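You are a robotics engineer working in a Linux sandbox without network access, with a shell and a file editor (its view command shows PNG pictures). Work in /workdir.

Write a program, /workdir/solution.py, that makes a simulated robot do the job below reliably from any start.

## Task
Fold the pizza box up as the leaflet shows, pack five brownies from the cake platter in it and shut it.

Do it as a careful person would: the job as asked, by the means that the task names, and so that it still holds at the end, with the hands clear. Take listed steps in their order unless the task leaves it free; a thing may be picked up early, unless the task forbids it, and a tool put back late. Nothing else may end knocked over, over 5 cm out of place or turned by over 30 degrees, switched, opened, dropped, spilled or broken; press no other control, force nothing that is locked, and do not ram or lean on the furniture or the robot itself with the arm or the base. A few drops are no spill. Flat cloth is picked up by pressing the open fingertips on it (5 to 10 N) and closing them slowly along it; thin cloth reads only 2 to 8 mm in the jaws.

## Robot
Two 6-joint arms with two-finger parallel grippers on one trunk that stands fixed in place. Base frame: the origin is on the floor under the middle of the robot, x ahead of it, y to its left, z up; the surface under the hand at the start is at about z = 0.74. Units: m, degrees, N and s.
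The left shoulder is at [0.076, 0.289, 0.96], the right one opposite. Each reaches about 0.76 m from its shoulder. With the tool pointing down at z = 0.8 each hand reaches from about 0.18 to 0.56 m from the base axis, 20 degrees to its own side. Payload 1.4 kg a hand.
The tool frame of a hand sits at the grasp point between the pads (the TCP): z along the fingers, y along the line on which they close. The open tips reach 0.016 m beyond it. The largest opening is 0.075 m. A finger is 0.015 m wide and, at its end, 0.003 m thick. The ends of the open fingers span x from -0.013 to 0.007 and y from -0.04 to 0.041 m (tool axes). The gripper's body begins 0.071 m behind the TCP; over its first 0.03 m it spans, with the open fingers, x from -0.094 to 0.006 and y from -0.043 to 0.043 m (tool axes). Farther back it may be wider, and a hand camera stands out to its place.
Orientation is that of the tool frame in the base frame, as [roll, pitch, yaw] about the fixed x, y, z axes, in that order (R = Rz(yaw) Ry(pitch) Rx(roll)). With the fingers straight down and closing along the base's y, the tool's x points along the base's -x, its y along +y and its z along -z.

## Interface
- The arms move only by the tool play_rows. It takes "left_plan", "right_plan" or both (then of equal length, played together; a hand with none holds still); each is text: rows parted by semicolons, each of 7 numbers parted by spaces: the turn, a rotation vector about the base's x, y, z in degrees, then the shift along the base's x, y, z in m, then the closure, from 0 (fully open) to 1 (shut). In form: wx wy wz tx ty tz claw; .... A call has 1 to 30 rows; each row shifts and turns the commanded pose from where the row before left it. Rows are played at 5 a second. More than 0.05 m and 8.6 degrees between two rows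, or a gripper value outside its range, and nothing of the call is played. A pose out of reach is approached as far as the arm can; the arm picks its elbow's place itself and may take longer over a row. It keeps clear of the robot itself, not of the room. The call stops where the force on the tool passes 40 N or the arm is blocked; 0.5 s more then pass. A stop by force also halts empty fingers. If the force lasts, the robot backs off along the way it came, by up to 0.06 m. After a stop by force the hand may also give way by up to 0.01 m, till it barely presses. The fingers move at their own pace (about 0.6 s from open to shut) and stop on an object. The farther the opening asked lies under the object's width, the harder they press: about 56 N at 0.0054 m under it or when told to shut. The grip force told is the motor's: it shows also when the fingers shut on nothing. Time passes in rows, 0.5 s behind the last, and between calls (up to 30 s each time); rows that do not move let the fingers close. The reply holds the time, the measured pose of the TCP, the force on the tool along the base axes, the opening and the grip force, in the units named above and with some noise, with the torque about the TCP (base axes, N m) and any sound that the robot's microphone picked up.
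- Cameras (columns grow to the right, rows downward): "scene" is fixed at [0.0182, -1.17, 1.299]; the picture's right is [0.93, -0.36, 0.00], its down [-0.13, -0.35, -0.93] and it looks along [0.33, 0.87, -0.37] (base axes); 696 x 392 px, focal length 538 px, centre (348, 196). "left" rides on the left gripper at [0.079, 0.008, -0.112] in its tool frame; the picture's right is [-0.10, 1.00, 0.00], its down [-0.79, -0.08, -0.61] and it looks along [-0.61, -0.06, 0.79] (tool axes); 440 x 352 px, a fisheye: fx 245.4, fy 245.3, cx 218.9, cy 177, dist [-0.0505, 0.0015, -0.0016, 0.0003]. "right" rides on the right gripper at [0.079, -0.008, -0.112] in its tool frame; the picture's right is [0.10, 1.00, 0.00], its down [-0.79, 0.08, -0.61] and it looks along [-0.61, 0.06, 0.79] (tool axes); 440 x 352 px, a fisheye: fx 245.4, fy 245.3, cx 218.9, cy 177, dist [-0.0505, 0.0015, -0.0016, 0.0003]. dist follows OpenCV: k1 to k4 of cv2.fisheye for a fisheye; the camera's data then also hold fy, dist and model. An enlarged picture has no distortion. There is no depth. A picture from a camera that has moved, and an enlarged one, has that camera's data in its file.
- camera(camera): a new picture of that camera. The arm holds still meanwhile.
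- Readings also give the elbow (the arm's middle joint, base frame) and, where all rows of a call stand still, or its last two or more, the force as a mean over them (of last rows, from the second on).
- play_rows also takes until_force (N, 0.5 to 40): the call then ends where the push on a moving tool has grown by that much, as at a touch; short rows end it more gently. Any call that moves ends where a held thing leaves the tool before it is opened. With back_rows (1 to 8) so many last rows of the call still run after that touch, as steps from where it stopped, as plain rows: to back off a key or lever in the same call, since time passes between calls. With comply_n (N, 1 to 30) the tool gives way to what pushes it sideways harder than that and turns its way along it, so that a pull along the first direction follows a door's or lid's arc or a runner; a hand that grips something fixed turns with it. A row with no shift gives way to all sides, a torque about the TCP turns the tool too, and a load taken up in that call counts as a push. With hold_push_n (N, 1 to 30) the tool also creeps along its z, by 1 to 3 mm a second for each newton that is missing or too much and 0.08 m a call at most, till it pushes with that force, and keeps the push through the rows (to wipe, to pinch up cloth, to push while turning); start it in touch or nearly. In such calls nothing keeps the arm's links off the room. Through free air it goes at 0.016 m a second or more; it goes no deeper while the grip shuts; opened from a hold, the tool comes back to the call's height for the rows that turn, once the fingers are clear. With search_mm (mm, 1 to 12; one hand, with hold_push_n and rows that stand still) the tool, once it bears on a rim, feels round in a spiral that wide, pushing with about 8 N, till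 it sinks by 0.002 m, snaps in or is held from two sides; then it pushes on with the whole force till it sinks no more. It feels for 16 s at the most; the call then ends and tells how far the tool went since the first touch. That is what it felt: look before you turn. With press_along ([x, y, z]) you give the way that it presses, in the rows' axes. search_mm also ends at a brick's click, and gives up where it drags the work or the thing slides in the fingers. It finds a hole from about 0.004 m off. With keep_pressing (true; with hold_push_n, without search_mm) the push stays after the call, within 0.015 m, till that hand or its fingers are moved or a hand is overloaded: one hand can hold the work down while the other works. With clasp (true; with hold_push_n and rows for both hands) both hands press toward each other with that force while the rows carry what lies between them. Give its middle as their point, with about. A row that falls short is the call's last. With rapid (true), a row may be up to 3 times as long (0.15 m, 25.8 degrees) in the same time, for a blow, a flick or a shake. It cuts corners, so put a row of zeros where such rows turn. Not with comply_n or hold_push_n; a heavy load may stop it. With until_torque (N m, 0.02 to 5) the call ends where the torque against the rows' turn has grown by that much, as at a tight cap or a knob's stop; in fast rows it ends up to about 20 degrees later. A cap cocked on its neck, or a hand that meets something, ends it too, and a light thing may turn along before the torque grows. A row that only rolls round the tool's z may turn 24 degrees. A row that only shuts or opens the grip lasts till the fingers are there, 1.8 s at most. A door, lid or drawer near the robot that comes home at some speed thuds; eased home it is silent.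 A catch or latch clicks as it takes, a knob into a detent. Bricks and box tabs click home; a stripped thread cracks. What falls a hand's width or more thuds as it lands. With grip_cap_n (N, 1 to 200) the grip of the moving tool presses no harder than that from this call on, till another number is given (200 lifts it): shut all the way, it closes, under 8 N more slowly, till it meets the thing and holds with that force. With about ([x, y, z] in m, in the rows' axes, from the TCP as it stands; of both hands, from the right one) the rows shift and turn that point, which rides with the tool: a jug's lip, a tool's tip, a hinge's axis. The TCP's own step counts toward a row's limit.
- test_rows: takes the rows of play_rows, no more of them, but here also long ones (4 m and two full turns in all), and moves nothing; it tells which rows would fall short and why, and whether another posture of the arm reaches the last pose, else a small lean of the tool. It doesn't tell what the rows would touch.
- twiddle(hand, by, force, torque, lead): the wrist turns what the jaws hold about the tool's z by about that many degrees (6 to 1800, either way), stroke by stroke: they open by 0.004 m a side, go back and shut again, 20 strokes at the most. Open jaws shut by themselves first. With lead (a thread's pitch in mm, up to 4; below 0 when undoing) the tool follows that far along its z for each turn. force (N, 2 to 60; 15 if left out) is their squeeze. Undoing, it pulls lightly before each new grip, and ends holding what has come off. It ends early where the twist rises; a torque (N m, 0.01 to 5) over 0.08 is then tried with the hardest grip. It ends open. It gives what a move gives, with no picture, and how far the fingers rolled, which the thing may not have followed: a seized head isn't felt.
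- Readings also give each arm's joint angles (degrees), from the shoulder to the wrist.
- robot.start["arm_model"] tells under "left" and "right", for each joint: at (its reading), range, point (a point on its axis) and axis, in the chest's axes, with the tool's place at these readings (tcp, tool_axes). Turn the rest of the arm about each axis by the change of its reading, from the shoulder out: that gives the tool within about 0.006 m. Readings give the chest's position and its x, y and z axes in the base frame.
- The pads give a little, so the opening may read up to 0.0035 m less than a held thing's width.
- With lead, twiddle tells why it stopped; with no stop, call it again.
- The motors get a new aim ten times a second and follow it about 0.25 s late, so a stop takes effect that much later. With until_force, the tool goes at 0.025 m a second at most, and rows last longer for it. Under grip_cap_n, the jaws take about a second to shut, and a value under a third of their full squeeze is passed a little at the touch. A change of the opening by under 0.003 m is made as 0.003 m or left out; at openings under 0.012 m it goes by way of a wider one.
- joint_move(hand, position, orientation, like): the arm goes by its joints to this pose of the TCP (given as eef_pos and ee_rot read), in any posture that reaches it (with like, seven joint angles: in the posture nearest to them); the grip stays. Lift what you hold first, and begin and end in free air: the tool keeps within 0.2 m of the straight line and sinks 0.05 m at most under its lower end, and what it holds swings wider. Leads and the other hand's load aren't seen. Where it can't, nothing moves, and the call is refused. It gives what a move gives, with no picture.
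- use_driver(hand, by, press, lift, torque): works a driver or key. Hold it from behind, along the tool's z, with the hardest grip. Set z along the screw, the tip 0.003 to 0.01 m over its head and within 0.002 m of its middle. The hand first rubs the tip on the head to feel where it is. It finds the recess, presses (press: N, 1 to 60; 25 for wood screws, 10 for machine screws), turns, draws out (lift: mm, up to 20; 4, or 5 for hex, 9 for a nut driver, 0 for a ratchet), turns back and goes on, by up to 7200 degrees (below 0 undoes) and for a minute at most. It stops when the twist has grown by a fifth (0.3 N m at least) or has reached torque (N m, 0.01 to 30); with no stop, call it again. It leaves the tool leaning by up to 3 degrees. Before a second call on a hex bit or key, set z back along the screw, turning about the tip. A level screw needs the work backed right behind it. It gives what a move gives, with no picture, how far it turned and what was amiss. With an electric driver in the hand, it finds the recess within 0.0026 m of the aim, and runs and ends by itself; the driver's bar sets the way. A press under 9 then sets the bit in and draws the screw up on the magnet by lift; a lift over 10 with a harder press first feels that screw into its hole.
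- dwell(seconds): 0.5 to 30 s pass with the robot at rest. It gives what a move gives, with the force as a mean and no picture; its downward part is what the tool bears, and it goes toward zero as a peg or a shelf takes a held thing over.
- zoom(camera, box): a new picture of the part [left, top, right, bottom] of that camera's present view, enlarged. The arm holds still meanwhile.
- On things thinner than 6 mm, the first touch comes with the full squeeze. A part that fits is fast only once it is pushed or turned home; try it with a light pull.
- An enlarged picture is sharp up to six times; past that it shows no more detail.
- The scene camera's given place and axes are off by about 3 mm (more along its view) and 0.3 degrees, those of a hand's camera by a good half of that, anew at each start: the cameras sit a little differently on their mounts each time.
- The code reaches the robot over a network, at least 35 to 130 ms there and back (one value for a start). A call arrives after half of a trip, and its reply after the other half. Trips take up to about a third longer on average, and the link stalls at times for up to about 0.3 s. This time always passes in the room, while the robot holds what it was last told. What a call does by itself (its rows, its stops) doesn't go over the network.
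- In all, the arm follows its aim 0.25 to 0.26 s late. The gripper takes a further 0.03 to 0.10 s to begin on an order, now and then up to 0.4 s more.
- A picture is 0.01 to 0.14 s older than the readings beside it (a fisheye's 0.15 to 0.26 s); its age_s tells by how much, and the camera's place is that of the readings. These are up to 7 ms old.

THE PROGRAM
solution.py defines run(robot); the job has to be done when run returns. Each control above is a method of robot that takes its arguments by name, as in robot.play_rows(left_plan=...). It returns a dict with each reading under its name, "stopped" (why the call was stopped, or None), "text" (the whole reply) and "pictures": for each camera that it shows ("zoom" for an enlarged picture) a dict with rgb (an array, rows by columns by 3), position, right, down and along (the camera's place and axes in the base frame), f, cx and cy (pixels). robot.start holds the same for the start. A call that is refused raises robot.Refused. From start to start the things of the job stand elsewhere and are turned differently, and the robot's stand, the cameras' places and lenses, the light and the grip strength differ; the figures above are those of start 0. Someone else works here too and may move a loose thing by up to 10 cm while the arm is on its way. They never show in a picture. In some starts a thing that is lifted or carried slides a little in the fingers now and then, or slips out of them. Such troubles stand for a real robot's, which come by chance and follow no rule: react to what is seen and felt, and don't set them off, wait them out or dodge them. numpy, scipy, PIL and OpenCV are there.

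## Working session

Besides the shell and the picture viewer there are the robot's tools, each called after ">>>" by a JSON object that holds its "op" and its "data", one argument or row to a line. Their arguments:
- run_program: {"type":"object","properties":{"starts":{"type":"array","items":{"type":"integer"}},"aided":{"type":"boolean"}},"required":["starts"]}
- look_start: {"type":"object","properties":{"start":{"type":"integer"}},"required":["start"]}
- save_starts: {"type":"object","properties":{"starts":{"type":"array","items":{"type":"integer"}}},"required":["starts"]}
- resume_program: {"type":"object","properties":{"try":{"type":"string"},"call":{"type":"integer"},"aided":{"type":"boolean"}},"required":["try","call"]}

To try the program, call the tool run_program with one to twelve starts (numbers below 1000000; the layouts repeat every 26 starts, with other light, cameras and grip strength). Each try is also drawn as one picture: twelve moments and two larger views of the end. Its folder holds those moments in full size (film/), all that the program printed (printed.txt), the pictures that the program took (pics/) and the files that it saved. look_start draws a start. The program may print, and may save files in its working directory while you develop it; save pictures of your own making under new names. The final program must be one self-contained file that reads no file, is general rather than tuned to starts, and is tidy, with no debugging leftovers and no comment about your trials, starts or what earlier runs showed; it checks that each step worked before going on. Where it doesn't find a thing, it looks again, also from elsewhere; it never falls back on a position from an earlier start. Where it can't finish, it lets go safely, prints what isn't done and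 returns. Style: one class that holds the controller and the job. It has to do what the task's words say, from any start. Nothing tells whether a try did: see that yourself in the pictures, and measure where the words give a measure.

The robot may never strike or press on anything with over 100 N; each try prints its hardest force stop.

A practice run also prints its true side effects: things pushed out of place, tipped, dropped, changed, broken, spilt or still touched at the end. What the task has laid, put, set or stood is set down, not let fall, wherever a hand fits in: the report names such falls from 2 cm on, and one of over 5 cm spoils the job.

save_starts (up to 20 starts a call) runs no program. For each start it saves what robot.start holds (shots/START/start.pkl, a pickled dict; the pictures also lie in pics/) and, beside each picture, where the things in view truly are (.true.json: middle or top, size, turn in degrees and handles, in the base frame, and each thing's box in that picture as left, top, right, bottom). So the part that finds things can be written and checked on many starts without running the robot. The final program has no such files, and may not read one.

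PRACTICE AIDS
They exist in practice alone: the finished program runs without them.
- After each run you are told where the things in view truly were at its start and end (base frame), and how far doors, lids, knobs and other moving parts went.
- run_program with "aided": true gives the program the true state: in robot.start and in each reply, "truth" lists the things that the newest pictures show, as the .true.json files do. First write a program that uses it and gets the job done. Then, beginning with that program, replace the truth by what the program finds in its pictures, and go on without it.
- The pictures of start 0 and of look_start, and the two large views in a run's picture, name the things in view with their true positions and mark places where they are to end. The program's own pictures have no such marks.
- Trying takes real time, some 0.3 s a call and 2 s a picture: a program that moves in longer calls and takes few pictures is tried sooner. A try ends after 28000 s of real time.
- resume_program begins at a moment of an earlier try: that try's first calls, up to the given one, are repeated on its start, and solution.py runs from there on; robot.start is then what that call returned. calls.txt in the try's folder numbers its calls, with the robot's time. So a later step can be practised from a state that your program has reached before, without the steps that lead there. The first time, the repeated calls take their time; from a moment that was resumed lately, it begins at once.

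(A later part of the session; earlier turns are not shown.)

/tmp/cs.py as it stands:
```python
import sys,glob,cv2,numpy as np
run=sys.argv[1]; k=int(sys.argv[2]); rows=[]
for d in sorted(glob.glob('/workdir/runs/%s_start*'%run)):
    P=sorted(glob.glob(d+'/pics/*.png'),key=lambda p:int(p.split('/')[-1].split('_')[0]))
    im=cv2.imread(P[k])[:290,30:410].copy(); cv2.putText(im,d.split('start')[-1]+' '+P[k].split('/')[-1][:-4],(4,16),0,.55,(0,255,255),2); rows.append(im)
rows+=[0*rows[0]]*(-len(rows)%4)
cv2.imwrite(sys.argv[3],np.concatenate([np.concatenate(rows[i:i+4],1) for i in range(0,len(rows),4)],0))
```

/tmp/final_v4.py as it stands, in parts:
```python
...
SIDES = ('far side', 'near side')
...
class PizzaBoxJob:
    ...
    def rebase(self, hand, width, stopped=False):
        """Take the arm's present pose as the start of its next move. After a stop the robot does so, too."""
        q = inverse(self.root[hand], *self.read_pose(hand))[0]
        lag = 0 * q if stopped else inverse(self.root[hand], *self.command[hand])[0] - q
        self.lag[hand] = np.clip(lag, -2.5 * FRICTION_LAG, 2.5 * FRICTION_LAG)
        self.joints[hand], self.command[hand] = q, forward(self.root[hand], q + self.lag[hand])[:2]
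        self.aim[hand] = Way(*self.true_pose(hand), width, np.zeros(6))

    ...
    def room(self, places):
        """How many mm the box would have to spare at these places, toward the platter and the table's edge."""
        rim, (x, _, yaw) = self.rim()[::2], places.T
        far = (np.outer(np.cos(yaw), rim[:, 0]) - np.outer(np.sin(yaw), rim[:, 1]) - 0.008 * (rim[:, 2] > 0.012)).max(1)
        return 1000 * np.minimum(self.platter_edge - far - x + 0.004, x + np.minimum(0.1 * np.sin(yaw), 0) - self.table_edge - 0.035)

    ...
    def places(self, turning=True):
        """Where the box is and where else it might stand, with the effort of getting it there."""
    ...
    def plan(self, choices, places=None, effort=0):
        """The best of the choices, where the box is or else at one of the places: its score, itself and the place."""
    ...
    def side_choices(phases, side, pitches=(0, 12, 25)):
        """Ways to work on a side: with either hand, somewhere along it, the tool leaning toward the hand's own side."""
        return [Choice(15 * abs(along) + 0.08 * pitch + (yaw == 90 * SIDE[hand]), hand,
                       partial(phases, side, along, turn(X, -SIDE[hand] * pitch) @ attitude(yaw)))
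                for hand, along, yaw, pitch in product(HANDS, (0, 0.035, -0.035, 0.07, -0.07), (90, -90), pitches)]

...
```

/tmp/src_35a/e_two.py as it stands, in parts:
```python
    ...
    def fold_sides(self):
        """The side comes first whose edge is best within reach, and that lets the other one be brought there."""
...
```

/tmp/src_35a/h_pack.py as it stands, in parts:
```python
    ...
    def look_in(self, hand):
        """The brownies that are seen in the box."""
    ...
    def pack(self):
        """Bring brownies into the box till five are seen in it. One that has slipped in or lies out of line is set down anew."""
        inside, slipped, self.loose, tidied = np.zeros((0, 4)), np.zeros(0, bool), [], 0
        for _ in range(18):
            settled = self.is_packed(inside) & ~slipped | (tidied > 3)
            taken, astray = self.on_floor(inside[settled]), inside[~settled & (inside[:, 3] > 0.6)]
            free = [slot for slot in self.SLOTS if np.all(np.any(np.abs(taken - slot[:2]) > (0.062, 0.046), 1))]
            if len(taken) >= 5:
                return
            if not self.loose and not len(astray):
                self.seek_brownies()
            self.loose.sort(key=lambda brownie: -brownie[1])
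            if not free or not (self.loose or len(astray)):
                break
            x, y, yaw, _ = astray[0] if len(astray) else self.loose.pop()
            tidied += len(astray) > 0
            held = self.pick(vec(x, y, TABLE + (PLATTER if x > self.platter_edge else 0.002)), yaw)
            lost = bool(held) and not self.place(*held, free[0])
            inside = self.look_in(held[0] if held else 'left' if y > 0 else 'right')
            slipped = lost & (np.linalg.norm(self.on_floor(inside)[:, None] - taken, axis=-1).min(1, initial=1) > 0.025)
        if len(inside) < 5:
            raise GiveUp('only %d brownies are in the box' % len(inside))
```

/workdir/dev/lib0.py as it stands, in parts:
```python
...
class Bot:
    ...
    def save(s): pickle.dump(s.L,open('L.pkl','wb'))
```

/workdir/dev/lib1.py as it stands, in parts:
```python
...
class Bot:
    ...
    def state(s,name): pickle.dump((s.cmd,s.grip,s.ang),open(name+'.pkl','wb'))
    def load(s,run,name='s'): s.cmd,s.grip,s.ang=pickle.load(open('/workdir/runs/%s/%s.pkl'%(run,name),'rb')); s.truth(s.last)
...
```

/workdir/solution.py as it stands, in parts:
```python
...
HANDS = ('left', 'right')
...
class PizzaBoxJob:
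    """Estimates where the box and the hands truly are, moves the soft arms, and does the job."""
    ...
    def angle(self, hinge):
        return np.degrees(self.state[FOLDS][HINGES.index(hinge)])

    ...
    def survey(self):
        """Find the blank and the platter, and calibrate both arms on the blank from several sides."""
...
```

>>> {"op": "run_program", "data": {
  "starts": [169,172]
}}

```text
start 169: the program crashed; ended at 23 s after 17 calls; force stops 0; side effects: none; picture: runs/114_start169/film.png
truly, at the start (base frame, m): pizza box middle [0.476, -0.11, 0.741], turned 174.0 degrees; brownie middle [0.716, -0.172, 0.757], turned -88.0 degrees; pizza box inside top [0.475, -0.112, 0.743], turned 174.0 degrees; brownie middle [0.714, -0.017, 0.757], turned -92.0 degrees; brownie middle [0.715, -0.25, 0.757], turned -87.0 degrees; brownie middle [0.716, 0.06, 0.757], turned -87.0 degrees; brownie middle [0.715, -0.095, 0.757], turned -91.0 degrees; pizza box right back ear middle [0.342, -0.224, 0.741], turned to 0.0 degrees (shut 90.0, open 0.0); pizza box right side middle [0.354, -0.098, 0.741], turned to 0.0 degrees (shut 90.0, open 0.0); pizza box right lid wing middle [0.339, -0.351, 0.741], turned to 0.0 degrees (shut 90.0, open 0.0); pizza box back wall middle [0.463, -0.237, 0.741], turned to -0.0 degrees (shut 90.0, open 0.0); pizza box right front ear middle [0.367, 0.029, 0.741], turned to -0.0 degrees (shut 90.0, open 0.0); pizza box lid middle [0.451, -0.358, 0.741], turned to 0.0 degrees (shut 90.0, open 0.0); pizza box front wall middle [0.488, 0.017, 0.741], turned to -0.0 degrees (shut 90.0, open 0.0); pizza box wall top middle [0.491, 0.045, 0.741], turned to -0.0 degrees (shut 90.0, open 0.0); pizza box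 left back ear middle [0.585, -0.248, 0.741], turned to 0.0 degrees (shut 90.0, open 0.0)
truly, at the end (base frame, m): pizza box middle [0.476, -0.11, 0.741], turned 174.0 degrees; brownie middle [0.716, -0.172, 0.757], turned -88.0 degrees; pizza box inside top [0.475, -0.112, 0.743], turned 174.0 degrees; brownie middle [0.714, -0.017, 0.757], turned -92.0 degrees; brownie middle [0.715, -0.25, 0.757], turned -87.0 degrees; brownie middle [0.716, 0.06, 0.757], turned -87.0 degrees; brownie middle [0.715, -0.095, 0.757], turned -91.0 degrees; pizza box right back ear middle [0.342, -0.224, 0.741], turned to 0.0 degrees (shut 90.0, open 0.0); pizza box right lid wing middle [0.339, -0.351, 0.741], turned to 0.0 degrees (shut 90.0, open 0.0); pizza box back wall middle [0.463, -0.237, 0.741], turned to -0.0 degrees (shut 90.0, open 0.0); pizza box lid middle [0.451, -0.358, 0.741], turned to 0.0 degrees (shut 90.0, open 0.0); pizza box right side middle [0.354, -0.098, 0.741], turned to 0.0 degrees (shut 90.0, open 0.0); pizza box left back ear middle [0.585, -0.248, 0.741], turned to 0.0 degrees (shut 90.0, open 0.0); pizza box lid flap middle [0.44, -0.475, 0.741], turned to 0.0 degrees (shut 90.0, open 0.0); pizza box left lid wing middle [0.563, -0.373, 0.741], turned to 0.0 degrees (shut 90.0, open 0.0); pizza box left side middle [0.597, -0.122, 0.741], turned to 0.0 degrees (shut 90.0, open 0.0)
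truly, parts that move: pizza box right back ear turns from 90 (shut) to 0 (open) degrees: 0 at the start, 0 to 0 on the way, 0 at the end; pizza box right side turns from 90 (shut) to 0 (open) degrees: 0 at the start, 0 to 0 on the way, 0 at the end; pizza box right lid wing turns from 90 (shut) to 0 (open) degrees: 0 at the start, 0 to 0 on the way, 0 at the end; pizza box back wall turns from 90 (shut) to 0 (open) degrees: -0 at the start, -0 to -0 on the way, -0 at the end; pizza box right front ear turns from 90 (shut) to 0 (open) degrees: -0 at the start, -0 to -0 on the way, -0 at the end; pizza box lid turns from 90 (shut) to 0 (open) degrees: 0 at the start, 0 to 0 on the way, 0 at the end; pizza box front wall turns from 90 (shut) to 0 (open) degrees: -0 at the start, -0 to -0 on the way, -0 at the end; pizza box wall top turns from 90 (shut) to 0 (open) degrees: -0 at the start, -0 to -0 on the way, -0 at the end
loose [[0.714, -0.259, 6.0, 0.869], [0.716, -0.181, 6.0, 0.829], [0.715, -0.103, 0.0, 0.88], [0.712, -0.024, 0.0, 0.877]] edge 0.6784708569062705 0.32847085690627054 box [ 0.476 -0.118 -0.095] room [48.95218484]
Traceback (most recent call last):
  File "solution.py", line 2002, in run
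    raise RuntimeError('probe only')
RuntimeError: probe only

start 172: the program crashed; ended at 22 s after 17 calls; force stops 0; side effects: none; picture: runs/114_start172/film.png
truly, at the start (base frame, m): pizza box middle [0.37, 0.018, 0.741], turned -167.0 degrees; brownie middle [0.614, 0.083, 0.757], turned -92.0 degrees; pizza box inside top [0.37, 0.017, 0.743], turned -167.0 degrees; brownie middle [0.615, -0.15, 0.757], turned -87.0 degrees; brownie middle [0.616, 0.16, 0.757], turned -87.0 degrees; brownie middle [0.616, -0.072, 0.757], turned -88.0 degrees; brownie middle [0.615, 0.005, 0.757], turned -91.0 degrees; pizza box front wall middle [0.342, 0.143, 0.741], turned to -0.0 degrees (shut 90.0, open 0.0); pizza box right back ear middle [0.279, -0.132, 0.741], turned to 0.0 degrees (shut 90.0, open 0.0); pizza box wall top middle [0.336, 0.171, 0.741], turned to -0.0 degrees (shut 90.0, open 0.0); pizza box inner wall middle [0.329, 0.198, 0.741], turned to 0.0 degrees (shut 90.0, open 0.0); pizza box right front ear middle [0.223, 0.116, 0.741], turned to -0.0 degrees (shut 90.0, open 0.0); pizza box back wall middle [0.398, -0.106, 0.741], turned to -0.0 degrees (shut 90.0, open 0.0); pizza box right lid wing middle [0.316, -0.253, 0.741], turned to 0.0 degrees (shut 90.0, open 0.0); pizza box right side middle [0.251, -0.009, 0.741], turned to -0.0 degrees (shut 90.0, open 0.0); pizza box left front ear middle [0.461, 0.17, 0.741], turned to -0.0 degrees (shut 90.0, open 0.0)
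truly, at the end (base frame, m): pizza box middle [0.37, 0.018, 0.741], turned -167.0 degrees; brownie middle [0.614, 0.083, 0.757], turned -92.0 degrees; pizza box inside top [0.37, 0.017, 0.743], turned -167.0 degrees; brownie middle [0.615, -0.15, 0.757], turned -87.0 degrees; brownie middle [0.616, 0.16, 0.757], turned -87.0 degrees; brownie middle [0.616, -0.072, 0.757], turned -88.0 degrees; brownie middle [0.615, 0.005, 0.757], turned -91.0 degrees; pizza box back wall middle [0.398, -0.106, 0.741], turned to -0.0 degrees (shut 90.0, open 0.0); pizza box right back ear middle [0.279, -0.132, 0.741], turned to 0.0 degrees (shut 90.0, open 0.0); pizza box lid middle [0.425, -0.225, 0.741], turned to 0.0 degrees (shut 90.0, open 0.0); pizza box right lid wing middle [0.316, -0.253, 0.741], turned to 0.0 degrees (shut 90.0, open 0.0); pizza box right side middle [0.251, -0.009, 0.741], turned to -0.0 degrees (shut 90.0, open 0.0); pizza box left back ear middle [0.517, -0.078, 0.741], turned to 0.0 degrees (shut 90.0, open 0.0); pizza box left lid wing middle [0.535, -0.204, 0.741], turned to 0.0 degrees (shut 90.0, open 0.0); pizza box left side middle [0.489, 0.045, 0.741], turned to 0.0 degrees (shut 90.0, open 0.0); pizza box lid flap middle [0.451, -0.339, 0.741], turned to 0.0 degrees (shut 90.0, open 0.0)
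truly, parts that move: pizza box front wall turns from 90 (shut) to 0 (open) degrees: -0 at the start, -0 to -0 on the way, -0 at the end; pizza box right back ear turns from 90 (shut) to 0 (open) degrees: 0 at the start, 0 to 0 on the way, 0 at the end; pizza box wall top turns from 90 (shut) to 0 (open) degrees: -0 at the start, -0 to -0 on the way, -0 at the end; pizza box inner wall turns from 90 (shut) to 0 (open) degrees: 0 at the start, 0 to 0 on the way, 0 at the end; pizza box right front ear turns from 90 (shut) to 0 (open) degrees: -0 at the start, -0 to -0 on the way, -0 at the end; pizza box back wall turns from 90 (shut) to 0 (open) degrees: -0 at the start, -0 to -0 on the way, -0 at the end; pizza box right lid wing turns from 90 (shut) to 0 (open) degrees: 0 at the start, 0 to 0 on the way, 0 at the end; pizza box right side turns from 90 (shut) to 0 (open) degrees: -0 at the start, -0 to -0 on the way, -0 at the end
loose [[0.607, 0.174, 6.0, 0.862], [0.621, -0.138, 6.0, 0.862], [0.623, -0.061, 0.0, 0.717], [0.617, 0.019, 0.0, 0.899], [0.613, 0.097, 0.0, 0.898]] edge 0.5810410063453262 0.2310410063453262 box [0.372 0.024 0.254] room [2.07056785]
Traceback (most recent call last):
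  File "solution.py", line 2002, in run
    raise RuntimeError('probe only')
RuntimeError: probe only
```

```bash
cd /workdir; cp /tmp/final_v4.py solution.py; md5sum solution.py; head -c 900 runs/114_start169/printed.txt; echo; head -c 900 runs/114_start172/printed.txt; echo; grep -n "def fold_sides" -B42 -A22 src/e_two.py | cut -c1-170 | head -90; python3 - <<'E'
from PIL import Image
import glob
f=sorted(glob.glob('/workdir/runs/113_start173/pics/*.png'))
f=[f[i] for i in (-12,-10,-9,-7,-5,-1)]
o=Image.new('RGB',(1320,704))
for i,p in enumerate(f): o.paste(Image.open(p).convert('RGB'),(440*(i%3),352*(i//3)))
o.save('/tmp/a.png'); print([p[-14:] for p in f])
E
```

```text
282bdc789c303a4339a903d04732fb1e  solution.py
loose [[0.714, -0.259, 6.0, 0.869], [0.716, -0.181, 6.0, 0.829], [0.715, -0.103, 0.0, 0.88], [0.712, -0.024, 0.0, 0.877]] edge 0.6784708569062705 0.32847085690627054 box [ 0.476 -0.118 -0.095] room [48.95218484]
Traceback (most recent call last):
  File "solution.py", line 2002, in run
    raise RuntimeError('probe only')
RuntimeError: probe only

loose [[0.607, 0.174, 6.0, 0.862], [0.621, -0.138, 6.0, 0.862], [0.623, -0.061, 0.0, 0.717], [0.617, 0.019, 0.0, 0.899], [0.613, 0.097, 0.0, 0.898]] edge 0.5810410063453262 0.2310410063453262 box [0.372 0.024 0.254] room [2.07056785]
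Traceback (most recent call last):
  File "solution.py", line 2002, in run
    raise RuntimeError('probe only')
RuntimeError: probe only

94-        self.move({hand: shut[-1:]}, still=2, grip_cap_n=200)
95-        self.disturb(0.006, 2)
96-        if self.layers(hand) == 1:
97-            self.aim[hand] = self.side_way(*choice.phases.args, 90, self.depth(hand))._replace(wrench=shut[-1].wrench)
98-            self.move({hand: [self.side_way(*choice.phases.args, 90, self.depth(hand))]})
99-            return True
100-        self.release(hand)
101-        self.expect(choice.phases.args[0], self.angle(choice.phases.args[0]) + 10, 12)
102-        return False
103-
104-    def depth(self, hand):
105-        """How far the fingertips are over the crease of the upright side that they grip."""
106-        return self.in_box(hand, TIP)[0][2] - CARD / 2
107-
108-    def layers(self, hand):
109-        """How many layers of card a hand's shut jaws hold."""
110-        return np.searchsorted([0.001, 0.0036, 0.009], self.width(hand))
111-
112-    def twist_side(self, side, then):
113-        """Grip a side, turn it over so far that it springs back upright, and leave the box ready for what comes then."""
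114-        places, effort = self.places()
115-        grips = [grip for grip in self.side_choices(self.grip_phases, side) if self.plan([grip])[0] > -8] or self.side_choices(self.grip_phases, side)
116-        twists = [grip._replace(phases=partial(self.twist_side_phases, *grip.phases.args)) for grip in grips]
117-        twist = self.plan(twists, places, effort)[1]
118-        grip = self.arrange([grips[twists.index(twist)]._replace(cost=-8)])
119-        if self.grip_side(grip):
120-            depth = self.depth(grip.hand)
121-            self.take_along(grip.hand, [twist])
122-            over, back = twist.phases(depth=depth)
123-            self.move({grip.hand: over}, still=3)
124-            self.move({grip.hand: back}, still=1)
125-            self.expect(side, 80, 4)
126-            if self.layers(grip.hand) == 1:
127-                self.take_along(grip.hand, then)
128-            else:
129-                self.expect(side, 65, 18)
130-            self.release(grip.hand)
131-            for ear in EARS:
132-                if PANELS[ear].parent == side:
133-                    self.expect(ear, -5, 4)
134-        self.look(grip.hand)
135-
136:    def fold_sides(self):
137-        """The side comes first whose edge is best within reach, and that lets the other one be brought there."""
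138-        sides = SIDES[::1 if self.table_edge < 0.205 else -1]
139-        pinches = [self.side_choices(self.pinch_phases, side, (0,)) for side in sides]
140-        for side, choices, then in zip(sides, pinches, (pinches[1], self.wall_choices())):
141-            for _ in range(12):
142-                if self.angle(side) < 16:
143-                    self.pinch(self.arrange(choices))
144-                elif self.angle(side) < 71:
145-                    self.twist_side(side, then)
146-            if self.angle(side) < 66:
147-                raise GiveUp('the %s does not stay up' % side)
148-
149-    # ------------------------------------------------------------ the ears
150-
151-    def posed(self, name, angles):
152-        """Rotation and shift that take a panel from the flat blank into the box frame, with some hinges at these angles."""
153-        folds = self.state[FOLDS].copy()
154-        folds[[HINGES.index(hinge) for hinge in angles]] = np.radians(list(angles.values()))
155-        return (part[NAMES.index(name)] for part in fold_blank(folds))
156-
157-    def behind(self, hinge, angle, tool, lever, off, push, along=0):
158-        """The waypoint at which the shut fingers touch the back of a panel, so far from its crease."""
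['/451_right.png', '/457_right.png', '/470_right.png', 's/475_left.png', '/480_right.png', '/491_right.png']
```

View /tmp/a.png

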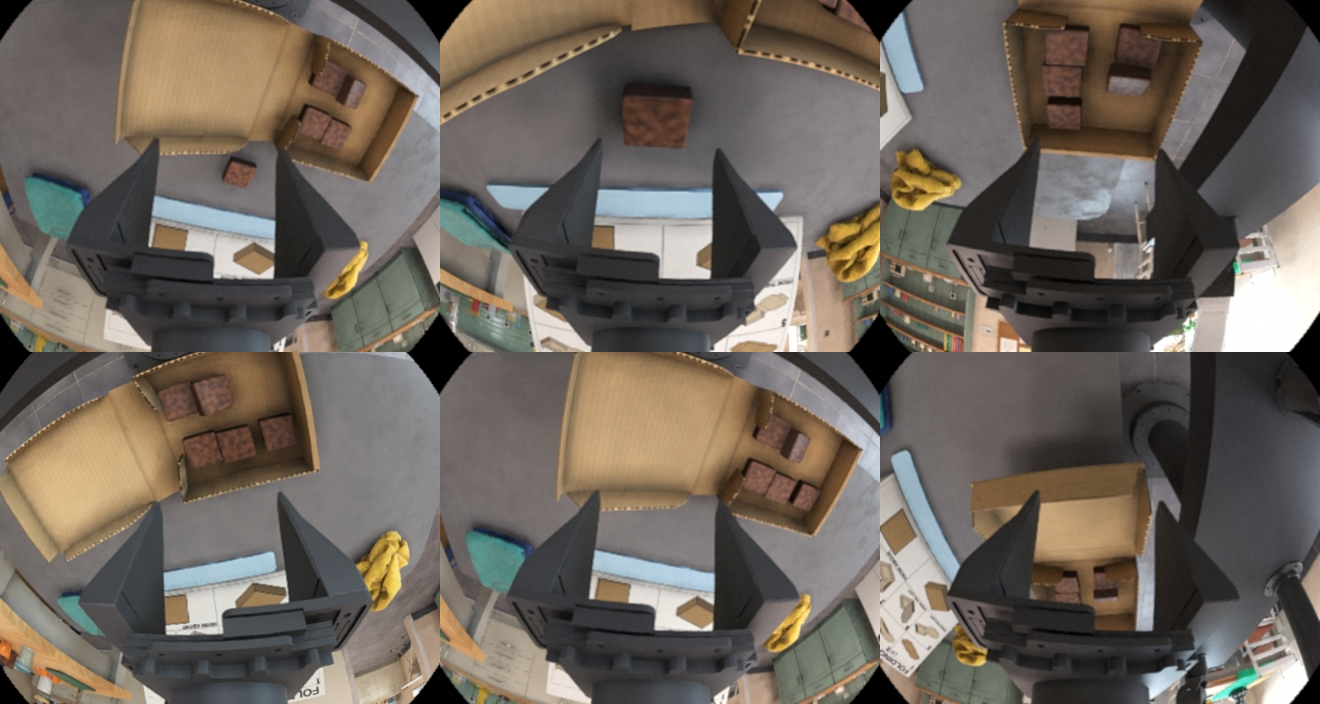

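```bash
cd /workdir; timeout 50 python3 - <<'E'
import sys,pickle,numpy as np,importlib.util
sp=importlib.util.spec_from_file_location('m','/tmp/final_v4.py'); m=importlib.util.module_from_spec(sp); sp.loader.exec_module(m)
j=object.__new__(m.PizzaBoxJob); j.__dict__.update(pickle.load(open('runs/114_start172/state.pkl','rb'))); j.aim={}
for h in m.HANDS: j.rebase(h,0.075,stopped=True)
for box in (j.state[m.BOX].copy(),[.376,.004,.254],[.376,.004,.225]):
  j.state[m.BOX]=box
  for side in m.SIDES[::-1]:
    ch=j.side_choices(j.pinch_phases,side,(0,))
    s,c,p=j.plan(ch); s2,c2,p2=j.plan(ch,*j.places(False))
    print(np.round(box,3),side,'here %.1f'%s,'room %.1f'%j.room(j.state[None,m.BOX])[0],'| best %.1f'%s2,np.round(p2,3),'bare %.1f'%j.plan(ch,p2[None])[0],'room %.1f'%j.room(p2[None])[0])
E
```

```text
[0.372 0.024 0.254] near side here -23.6 room 2.1 | best -21.6 [0.376 0.    0.254] bare -10.4 room -2.3
[0.372 0.024 0.254] far side here 11.5 room 2.1 | best 2.5 [0.364 0.    0.254] bare 11.5 room 9.7
[0.376 0.004 0.254] near side here -10.3 room -2.4 | best -20.4 [0.376 0.004 0.254] bare -10.3 room -2.4
[0.376 0.004 0.254] far side here 10.9 room -2.4 | best 2.6 [0.364 0.    0.254] bare 11.5 room 9.6
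[0.376 0.004 0.225] near side here -19.6 room 5.7 | best -26.7 [0.376 0.004 0.225] bare -19.6 room 5.7
[0.376 0.004 0.225] far side here 10.9 room 5.7 | best 3.9 [0.376 0.004 0.225] bare 10.9 room 5.7
```

```bash
cd /workdir; python3 - <<'E'
def sub(path, old, new):
    s=open(path).read(); assert s.count(old)==1,(path,old,s.count(old)); open(path,'w').write(s.replace(old,new))
sub('src/e_two.py','''        """The side comes first whose edge is best within reach, and that lets the other one be brought there."""
        sides = SIDES[::1 if self.table_edge < 0.205 else -1]
''','''        """The side comes first whose edge is best within reach, and that lets the other one be brought there.
        If it cannot be lifted at all, the other one comes first: the box can then be turned by that."""
        sides = SIDES[::1 if self.table_edge < 0.205 else -1]
        try:
            self.fold_in_turn(sides)
        except GiveUp:
            if max(map(self.angle, SIDES)) > 16:
                raise
            self.fold_in_turn(sides[::-1])

    def fold_in_turn(self, sides):
''')
sub('src/h_pack.py',"        if len(inside) < 5:\n","        if len(inside) < 5 and all(len(self.look_in(hand)) < 5 for hand in HANDS):\n")
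E
cat src/[a-z]_*.py > /tmp/final_v5.py; python3 -m py_compile /tmp/final_v5.py; diff /tmp/final_v4.py /tmp/final_v5.py
cat src/[a-y]_*.py > solution.py; cat >> solution.py <<'E'

def run(robot):
    j = PizzaBoxJob(robot)
    inner = j.fold_in_turn
    def told(sides):
        print('order', sides, 'at', j.reading['time_s']); inner(sides)
    j.fold_in_turn = told
    pinch = j.pinch
    def timed(choice):
        if j.reading['time_s'] > 300: raise RuntimeError('probe out of time')
        return pinch(choice)
    j.pinch = timed
    j.survey()
    j.fold_sides()
    print('sides', [round(j.angle(s)) for s in SIDES], 'at', j.reading['time_s'], 'looks', [len(j.look_in(h)) for h in HANDS])
    raise RuntimeError('probe only')
E
```

```text
1185c1185,1186
<         """The side comes first whose edge is best within reach, and that lets the other one be brought there."""
---
>         """The side comes first whose edge is best within reach, and that lets the other one be brought there.
>         If it cannot be lifted at all, the other one comes first: the box can then be turned by that."""
1186a1188,1195
>         try:
>             self.fold_in_turn(sides)
>         except GiveUp:
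>             if max(map(self.angle, SIDES)) > 16:
>                 raise
>             self.fold_in_turn(sides[::-1])
> 
>     def fold_in_turn(self, sides):
1856c1865
<         if len(inside) < 5:
---
>         if len(inside) < 5 and all(len(self.look_in(hand)) < 5 for hand in HANDS):
```

>>> {"op": "run_program", "data": {
  "starts": [172]
}}

```text
start 172: the program crashed; ended at 243 s after 143 calls; force stops 1, the hardest at 40 N; side effects: none; picture: runs/115_start172/film.png
truly, at the start (base frame, m): pizza box middle [0.37, 0.018, 0.741], turned -167.0 degrees; brownie middle [0.614, 0.083, 0.757], turned -92.0 degrees; pizza box inside top [0.37, 0.017, 0.743], turned -167.0 degrees; brownie middle [0.615, -0.15, 0.757], turned -87.0 degrees; brownie middle [0.616, 0.16, 0.757], turned -87.0 degrees; brownie middle [0.616, -0.072, 0.757], turned -88.0 degrees; brownie middle [0.615, 0.005, 0.757], turned -91.0 degrees; pizza box front wall middle [0.342, 0.143, 0.741], turned to -0.0 degrees (shut 90.0, open 0.0); pizza box right back ear middle [0.279, -0.132, 0.741], turned to 0.0 degrees (shut 90.0, open 0.0); pizza box wall top middle [0.336, 0.171, 0.741], turned to -0.0 degrees (shut 90.0, open 0.0); pizza box inner wall middle [0.329, 0.198, 0.741], turned to 0.0 degrees (shut 90.0, open 0.0); pizza box right front ear middle [0.223, 0.116, 0.741], turned to -0.0 degrees (shut 90.0, open 0.0); pizza box back wall middle [0.398, -0.106, 0.741], turned to -0.0 degrees (shut 90.0, open 0.0); pizza box right lid wing middle [0.316, -0.253, 0.741], turned to 0.0 degrees (shut 90.0, open 0.0); pizza box right side middle [0.251, -0.009, 0.741], turned to -0.0 degrees (shut 90.0, open 0.0); pizza box left front ear middle [0.461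, 0.17, 0.741], turned to -0.0 degrees (shut 90.0, open 0.0)
truly, at the end (base frame, m): pizza box middle [0.381, 0.003, 0.742], turned 179.0 degrees; brownie middle [0.614, 0.083, 0.757], turned -92.0 degrees; pizza box inside top [0.381, 0.002, 0.743], turned 179.0 degrees; brownie middle [0.615, -0.15, 0.757], turned -87.0 degrees; brownie middle [0.616, 0.16, 0.757], turned -87.0 degrees; brownie middle [0.616, -0.072, 0.757], turned -88.0 degrees; brownie middle [0.615, 0.005, 0.757], turned -91.0 degrees; pizza box right side middle [0.278, 0.005, 0.767], turned to 76.7 degrees (shut 90.0, open 0.0); pizza box left side middle [0.484, 0.002, 0.766], turned to 74.9 degrees (shut 90.0, open 0.0); pizza box right front ear middle [0.279, 0.133, 0.766], turned to -3.9 degrees (shut 90.0, open 0.0); pizza box right back ear middle [0.274, -0.121, 0.766], turned to -4.0 degrees (shut 90.0, open 0.0); pizza box front wall middle [0.383, 0.131, 0.742], turned to 0.9 degrees (shut 90.0, open 0.0); pizza box back wall middle [0.378, -0.124, 0.742], turned to -0.1 degrees (shut 90.0, open 0.0); pizza box wall top middle [0.383, 0.16, 0.742], turned to 0.0 degrees (shut 90.0, open 0.0); pizza box left front ear middle [0.487, 0.129, 0.766], turned to -2.6 degrees (shut 90.0, open 0.0); pizza box left back ear middle [0.483, -0.125, 0.766], turned to -2.7 degrees (shut 90.0, open 0.0)
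truly, parts that move: pizza box front wall turns from 90 (shut) to 0 (open) degrees: -0 at the start, -0 to 1.6 on the way, 0.9 at the end; pizza box right back ear turns from 90 (shut) to 0 (open) degrees: 0 at the start, -13.4 to 0.1 on the way, -4 at the end; pizza box wall top turns from 90 (shut) to 0 (open) degrees: -0 at the start, -0 to -0 on the way, 0 at the end; pizza box inner wall turns from 90 (shut) to 0 (open) degrees: 0 at the start, 0 to 0 on the way, -0 at the end; pizza box right front ear turns from 90 (shut) to 0 (open) degrees: -0 at the start, -13.3 to 0.1 on the way, -3.9 at the end; pizza box back wall turns from 90 (shut) to 0 (open) degrees: -0 at the start, -2 to 0.3 on the way, -0.1 at the end; pizza box right lid wing turns from 90 (shut) to 0 (open) degrees: 0 at the start, 0 to 0.5 on the way, 0.5 at the end; pizza box right side turns from 90 (shut) to 0 (open) degrees: -0 at the start, -0 to 143.6 on the way, 76.7 at the end
order ('near side', 'far side') at 22.0
order ('far side', 'near side') at 72.1
sides [66, 77] at 232.0 looks [0, 0]
Traceback (most recent call last):
  File "solution.py", line 2018, in run
    raise RuntimeError('probe only')
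RuntimeError: probe only
```

```bash
cd /workdir; cp /tmp/final_v4.py solution.py; md5sum solution.py; wc -c runs/113_start*/printed.txt; python3 /tmp/cs.py 113 -5 /tmp/a.png
```

```text
282bdc789c303a4339a903d04732fb1e  solution.py
  0 runs/113_start165/printed.txt
  0 runs/113_start166/printed.txt
  0 runs/113_start167/printed.txt
  0 runs/113_start168/printed.txt
223 runs/113_start169/printed.txt
  0 runs/113_start170/printed.txt
  0 runs/113_start171/printed.txt
252 runs/113_start172/printed.txt
 85 runs/113_start173/printed.txt
  0 runs/113_start174/printed.txt
  0 runs/113_start175/printed.txt
  0 runs/113_start176/printed.txt
560 total
```

View /tmp/a.png

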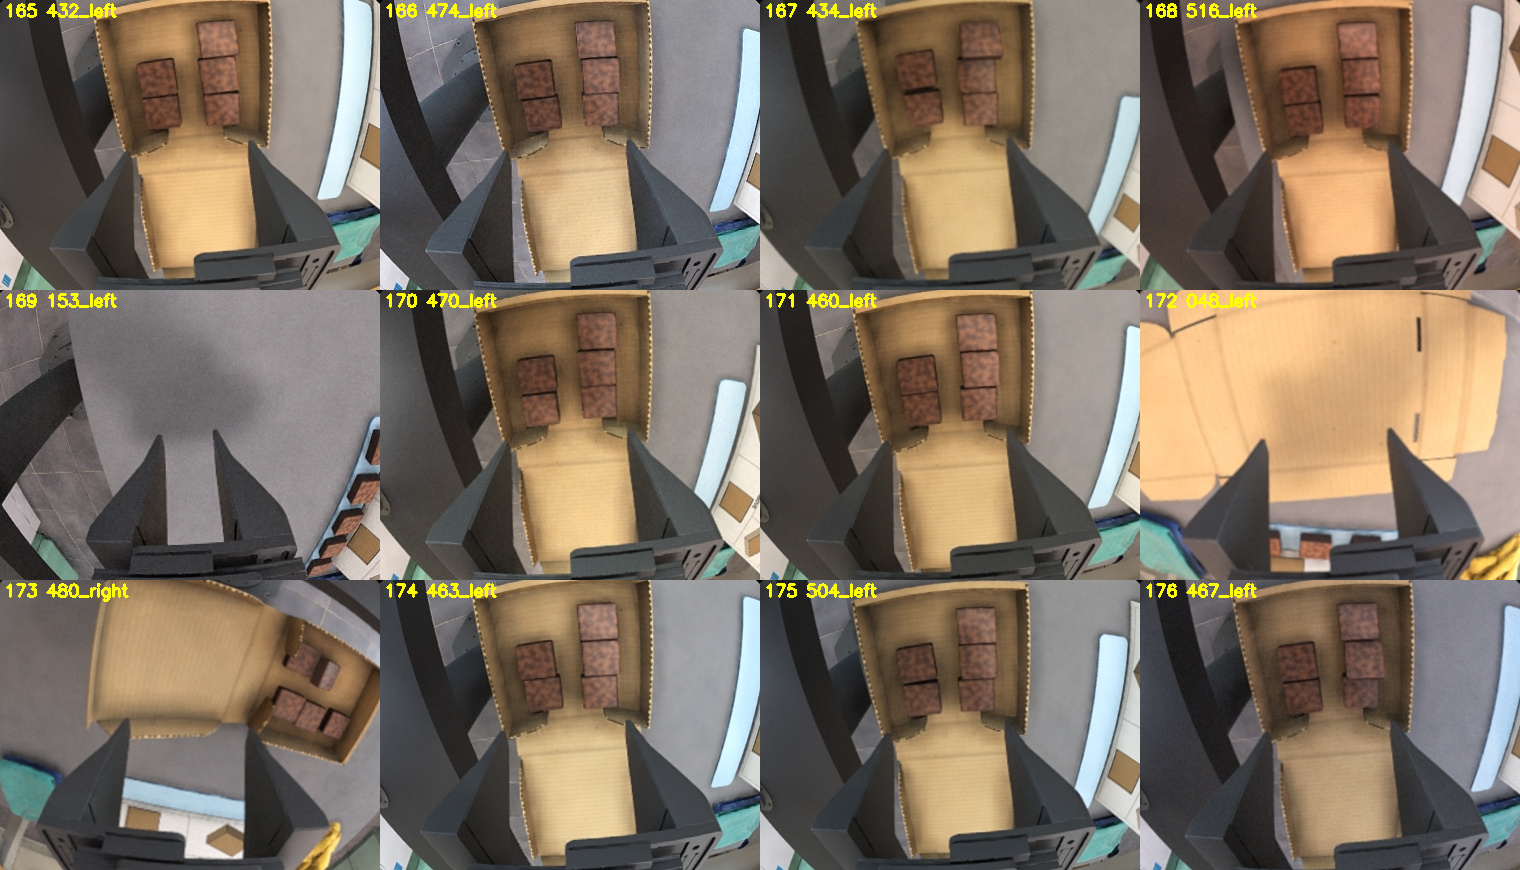

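```bash
cd /workdir; cp /tmp/final_v5.py solution.py; python3 -c "
import runpy; m=runpy.run_path('solution.py'); print(callable(m['run']))"; grep -c "probe\|pickle\|open(" solution.py; diff /tmp/final_v4.py solution.py | grep -c '^[<>]'; tail -4 solution.py; md5sum solution.py
```

```text
True
0
13


def run(robot):
    PizzaBoxJob(robot).run()
c24033747d6000014cea5f3abbc97db3  solution.py
```

```bash
cd /workdir; cp /tmp/final_v4.py solution.py; md5sum solution.py runs/113_start176/solution.py
```

```text
282bdc789c303a4339a903d04732fb1e  solution.py
282bdc789c303a4339a903d04732fb1e  runs/113_start176/solution.py
```

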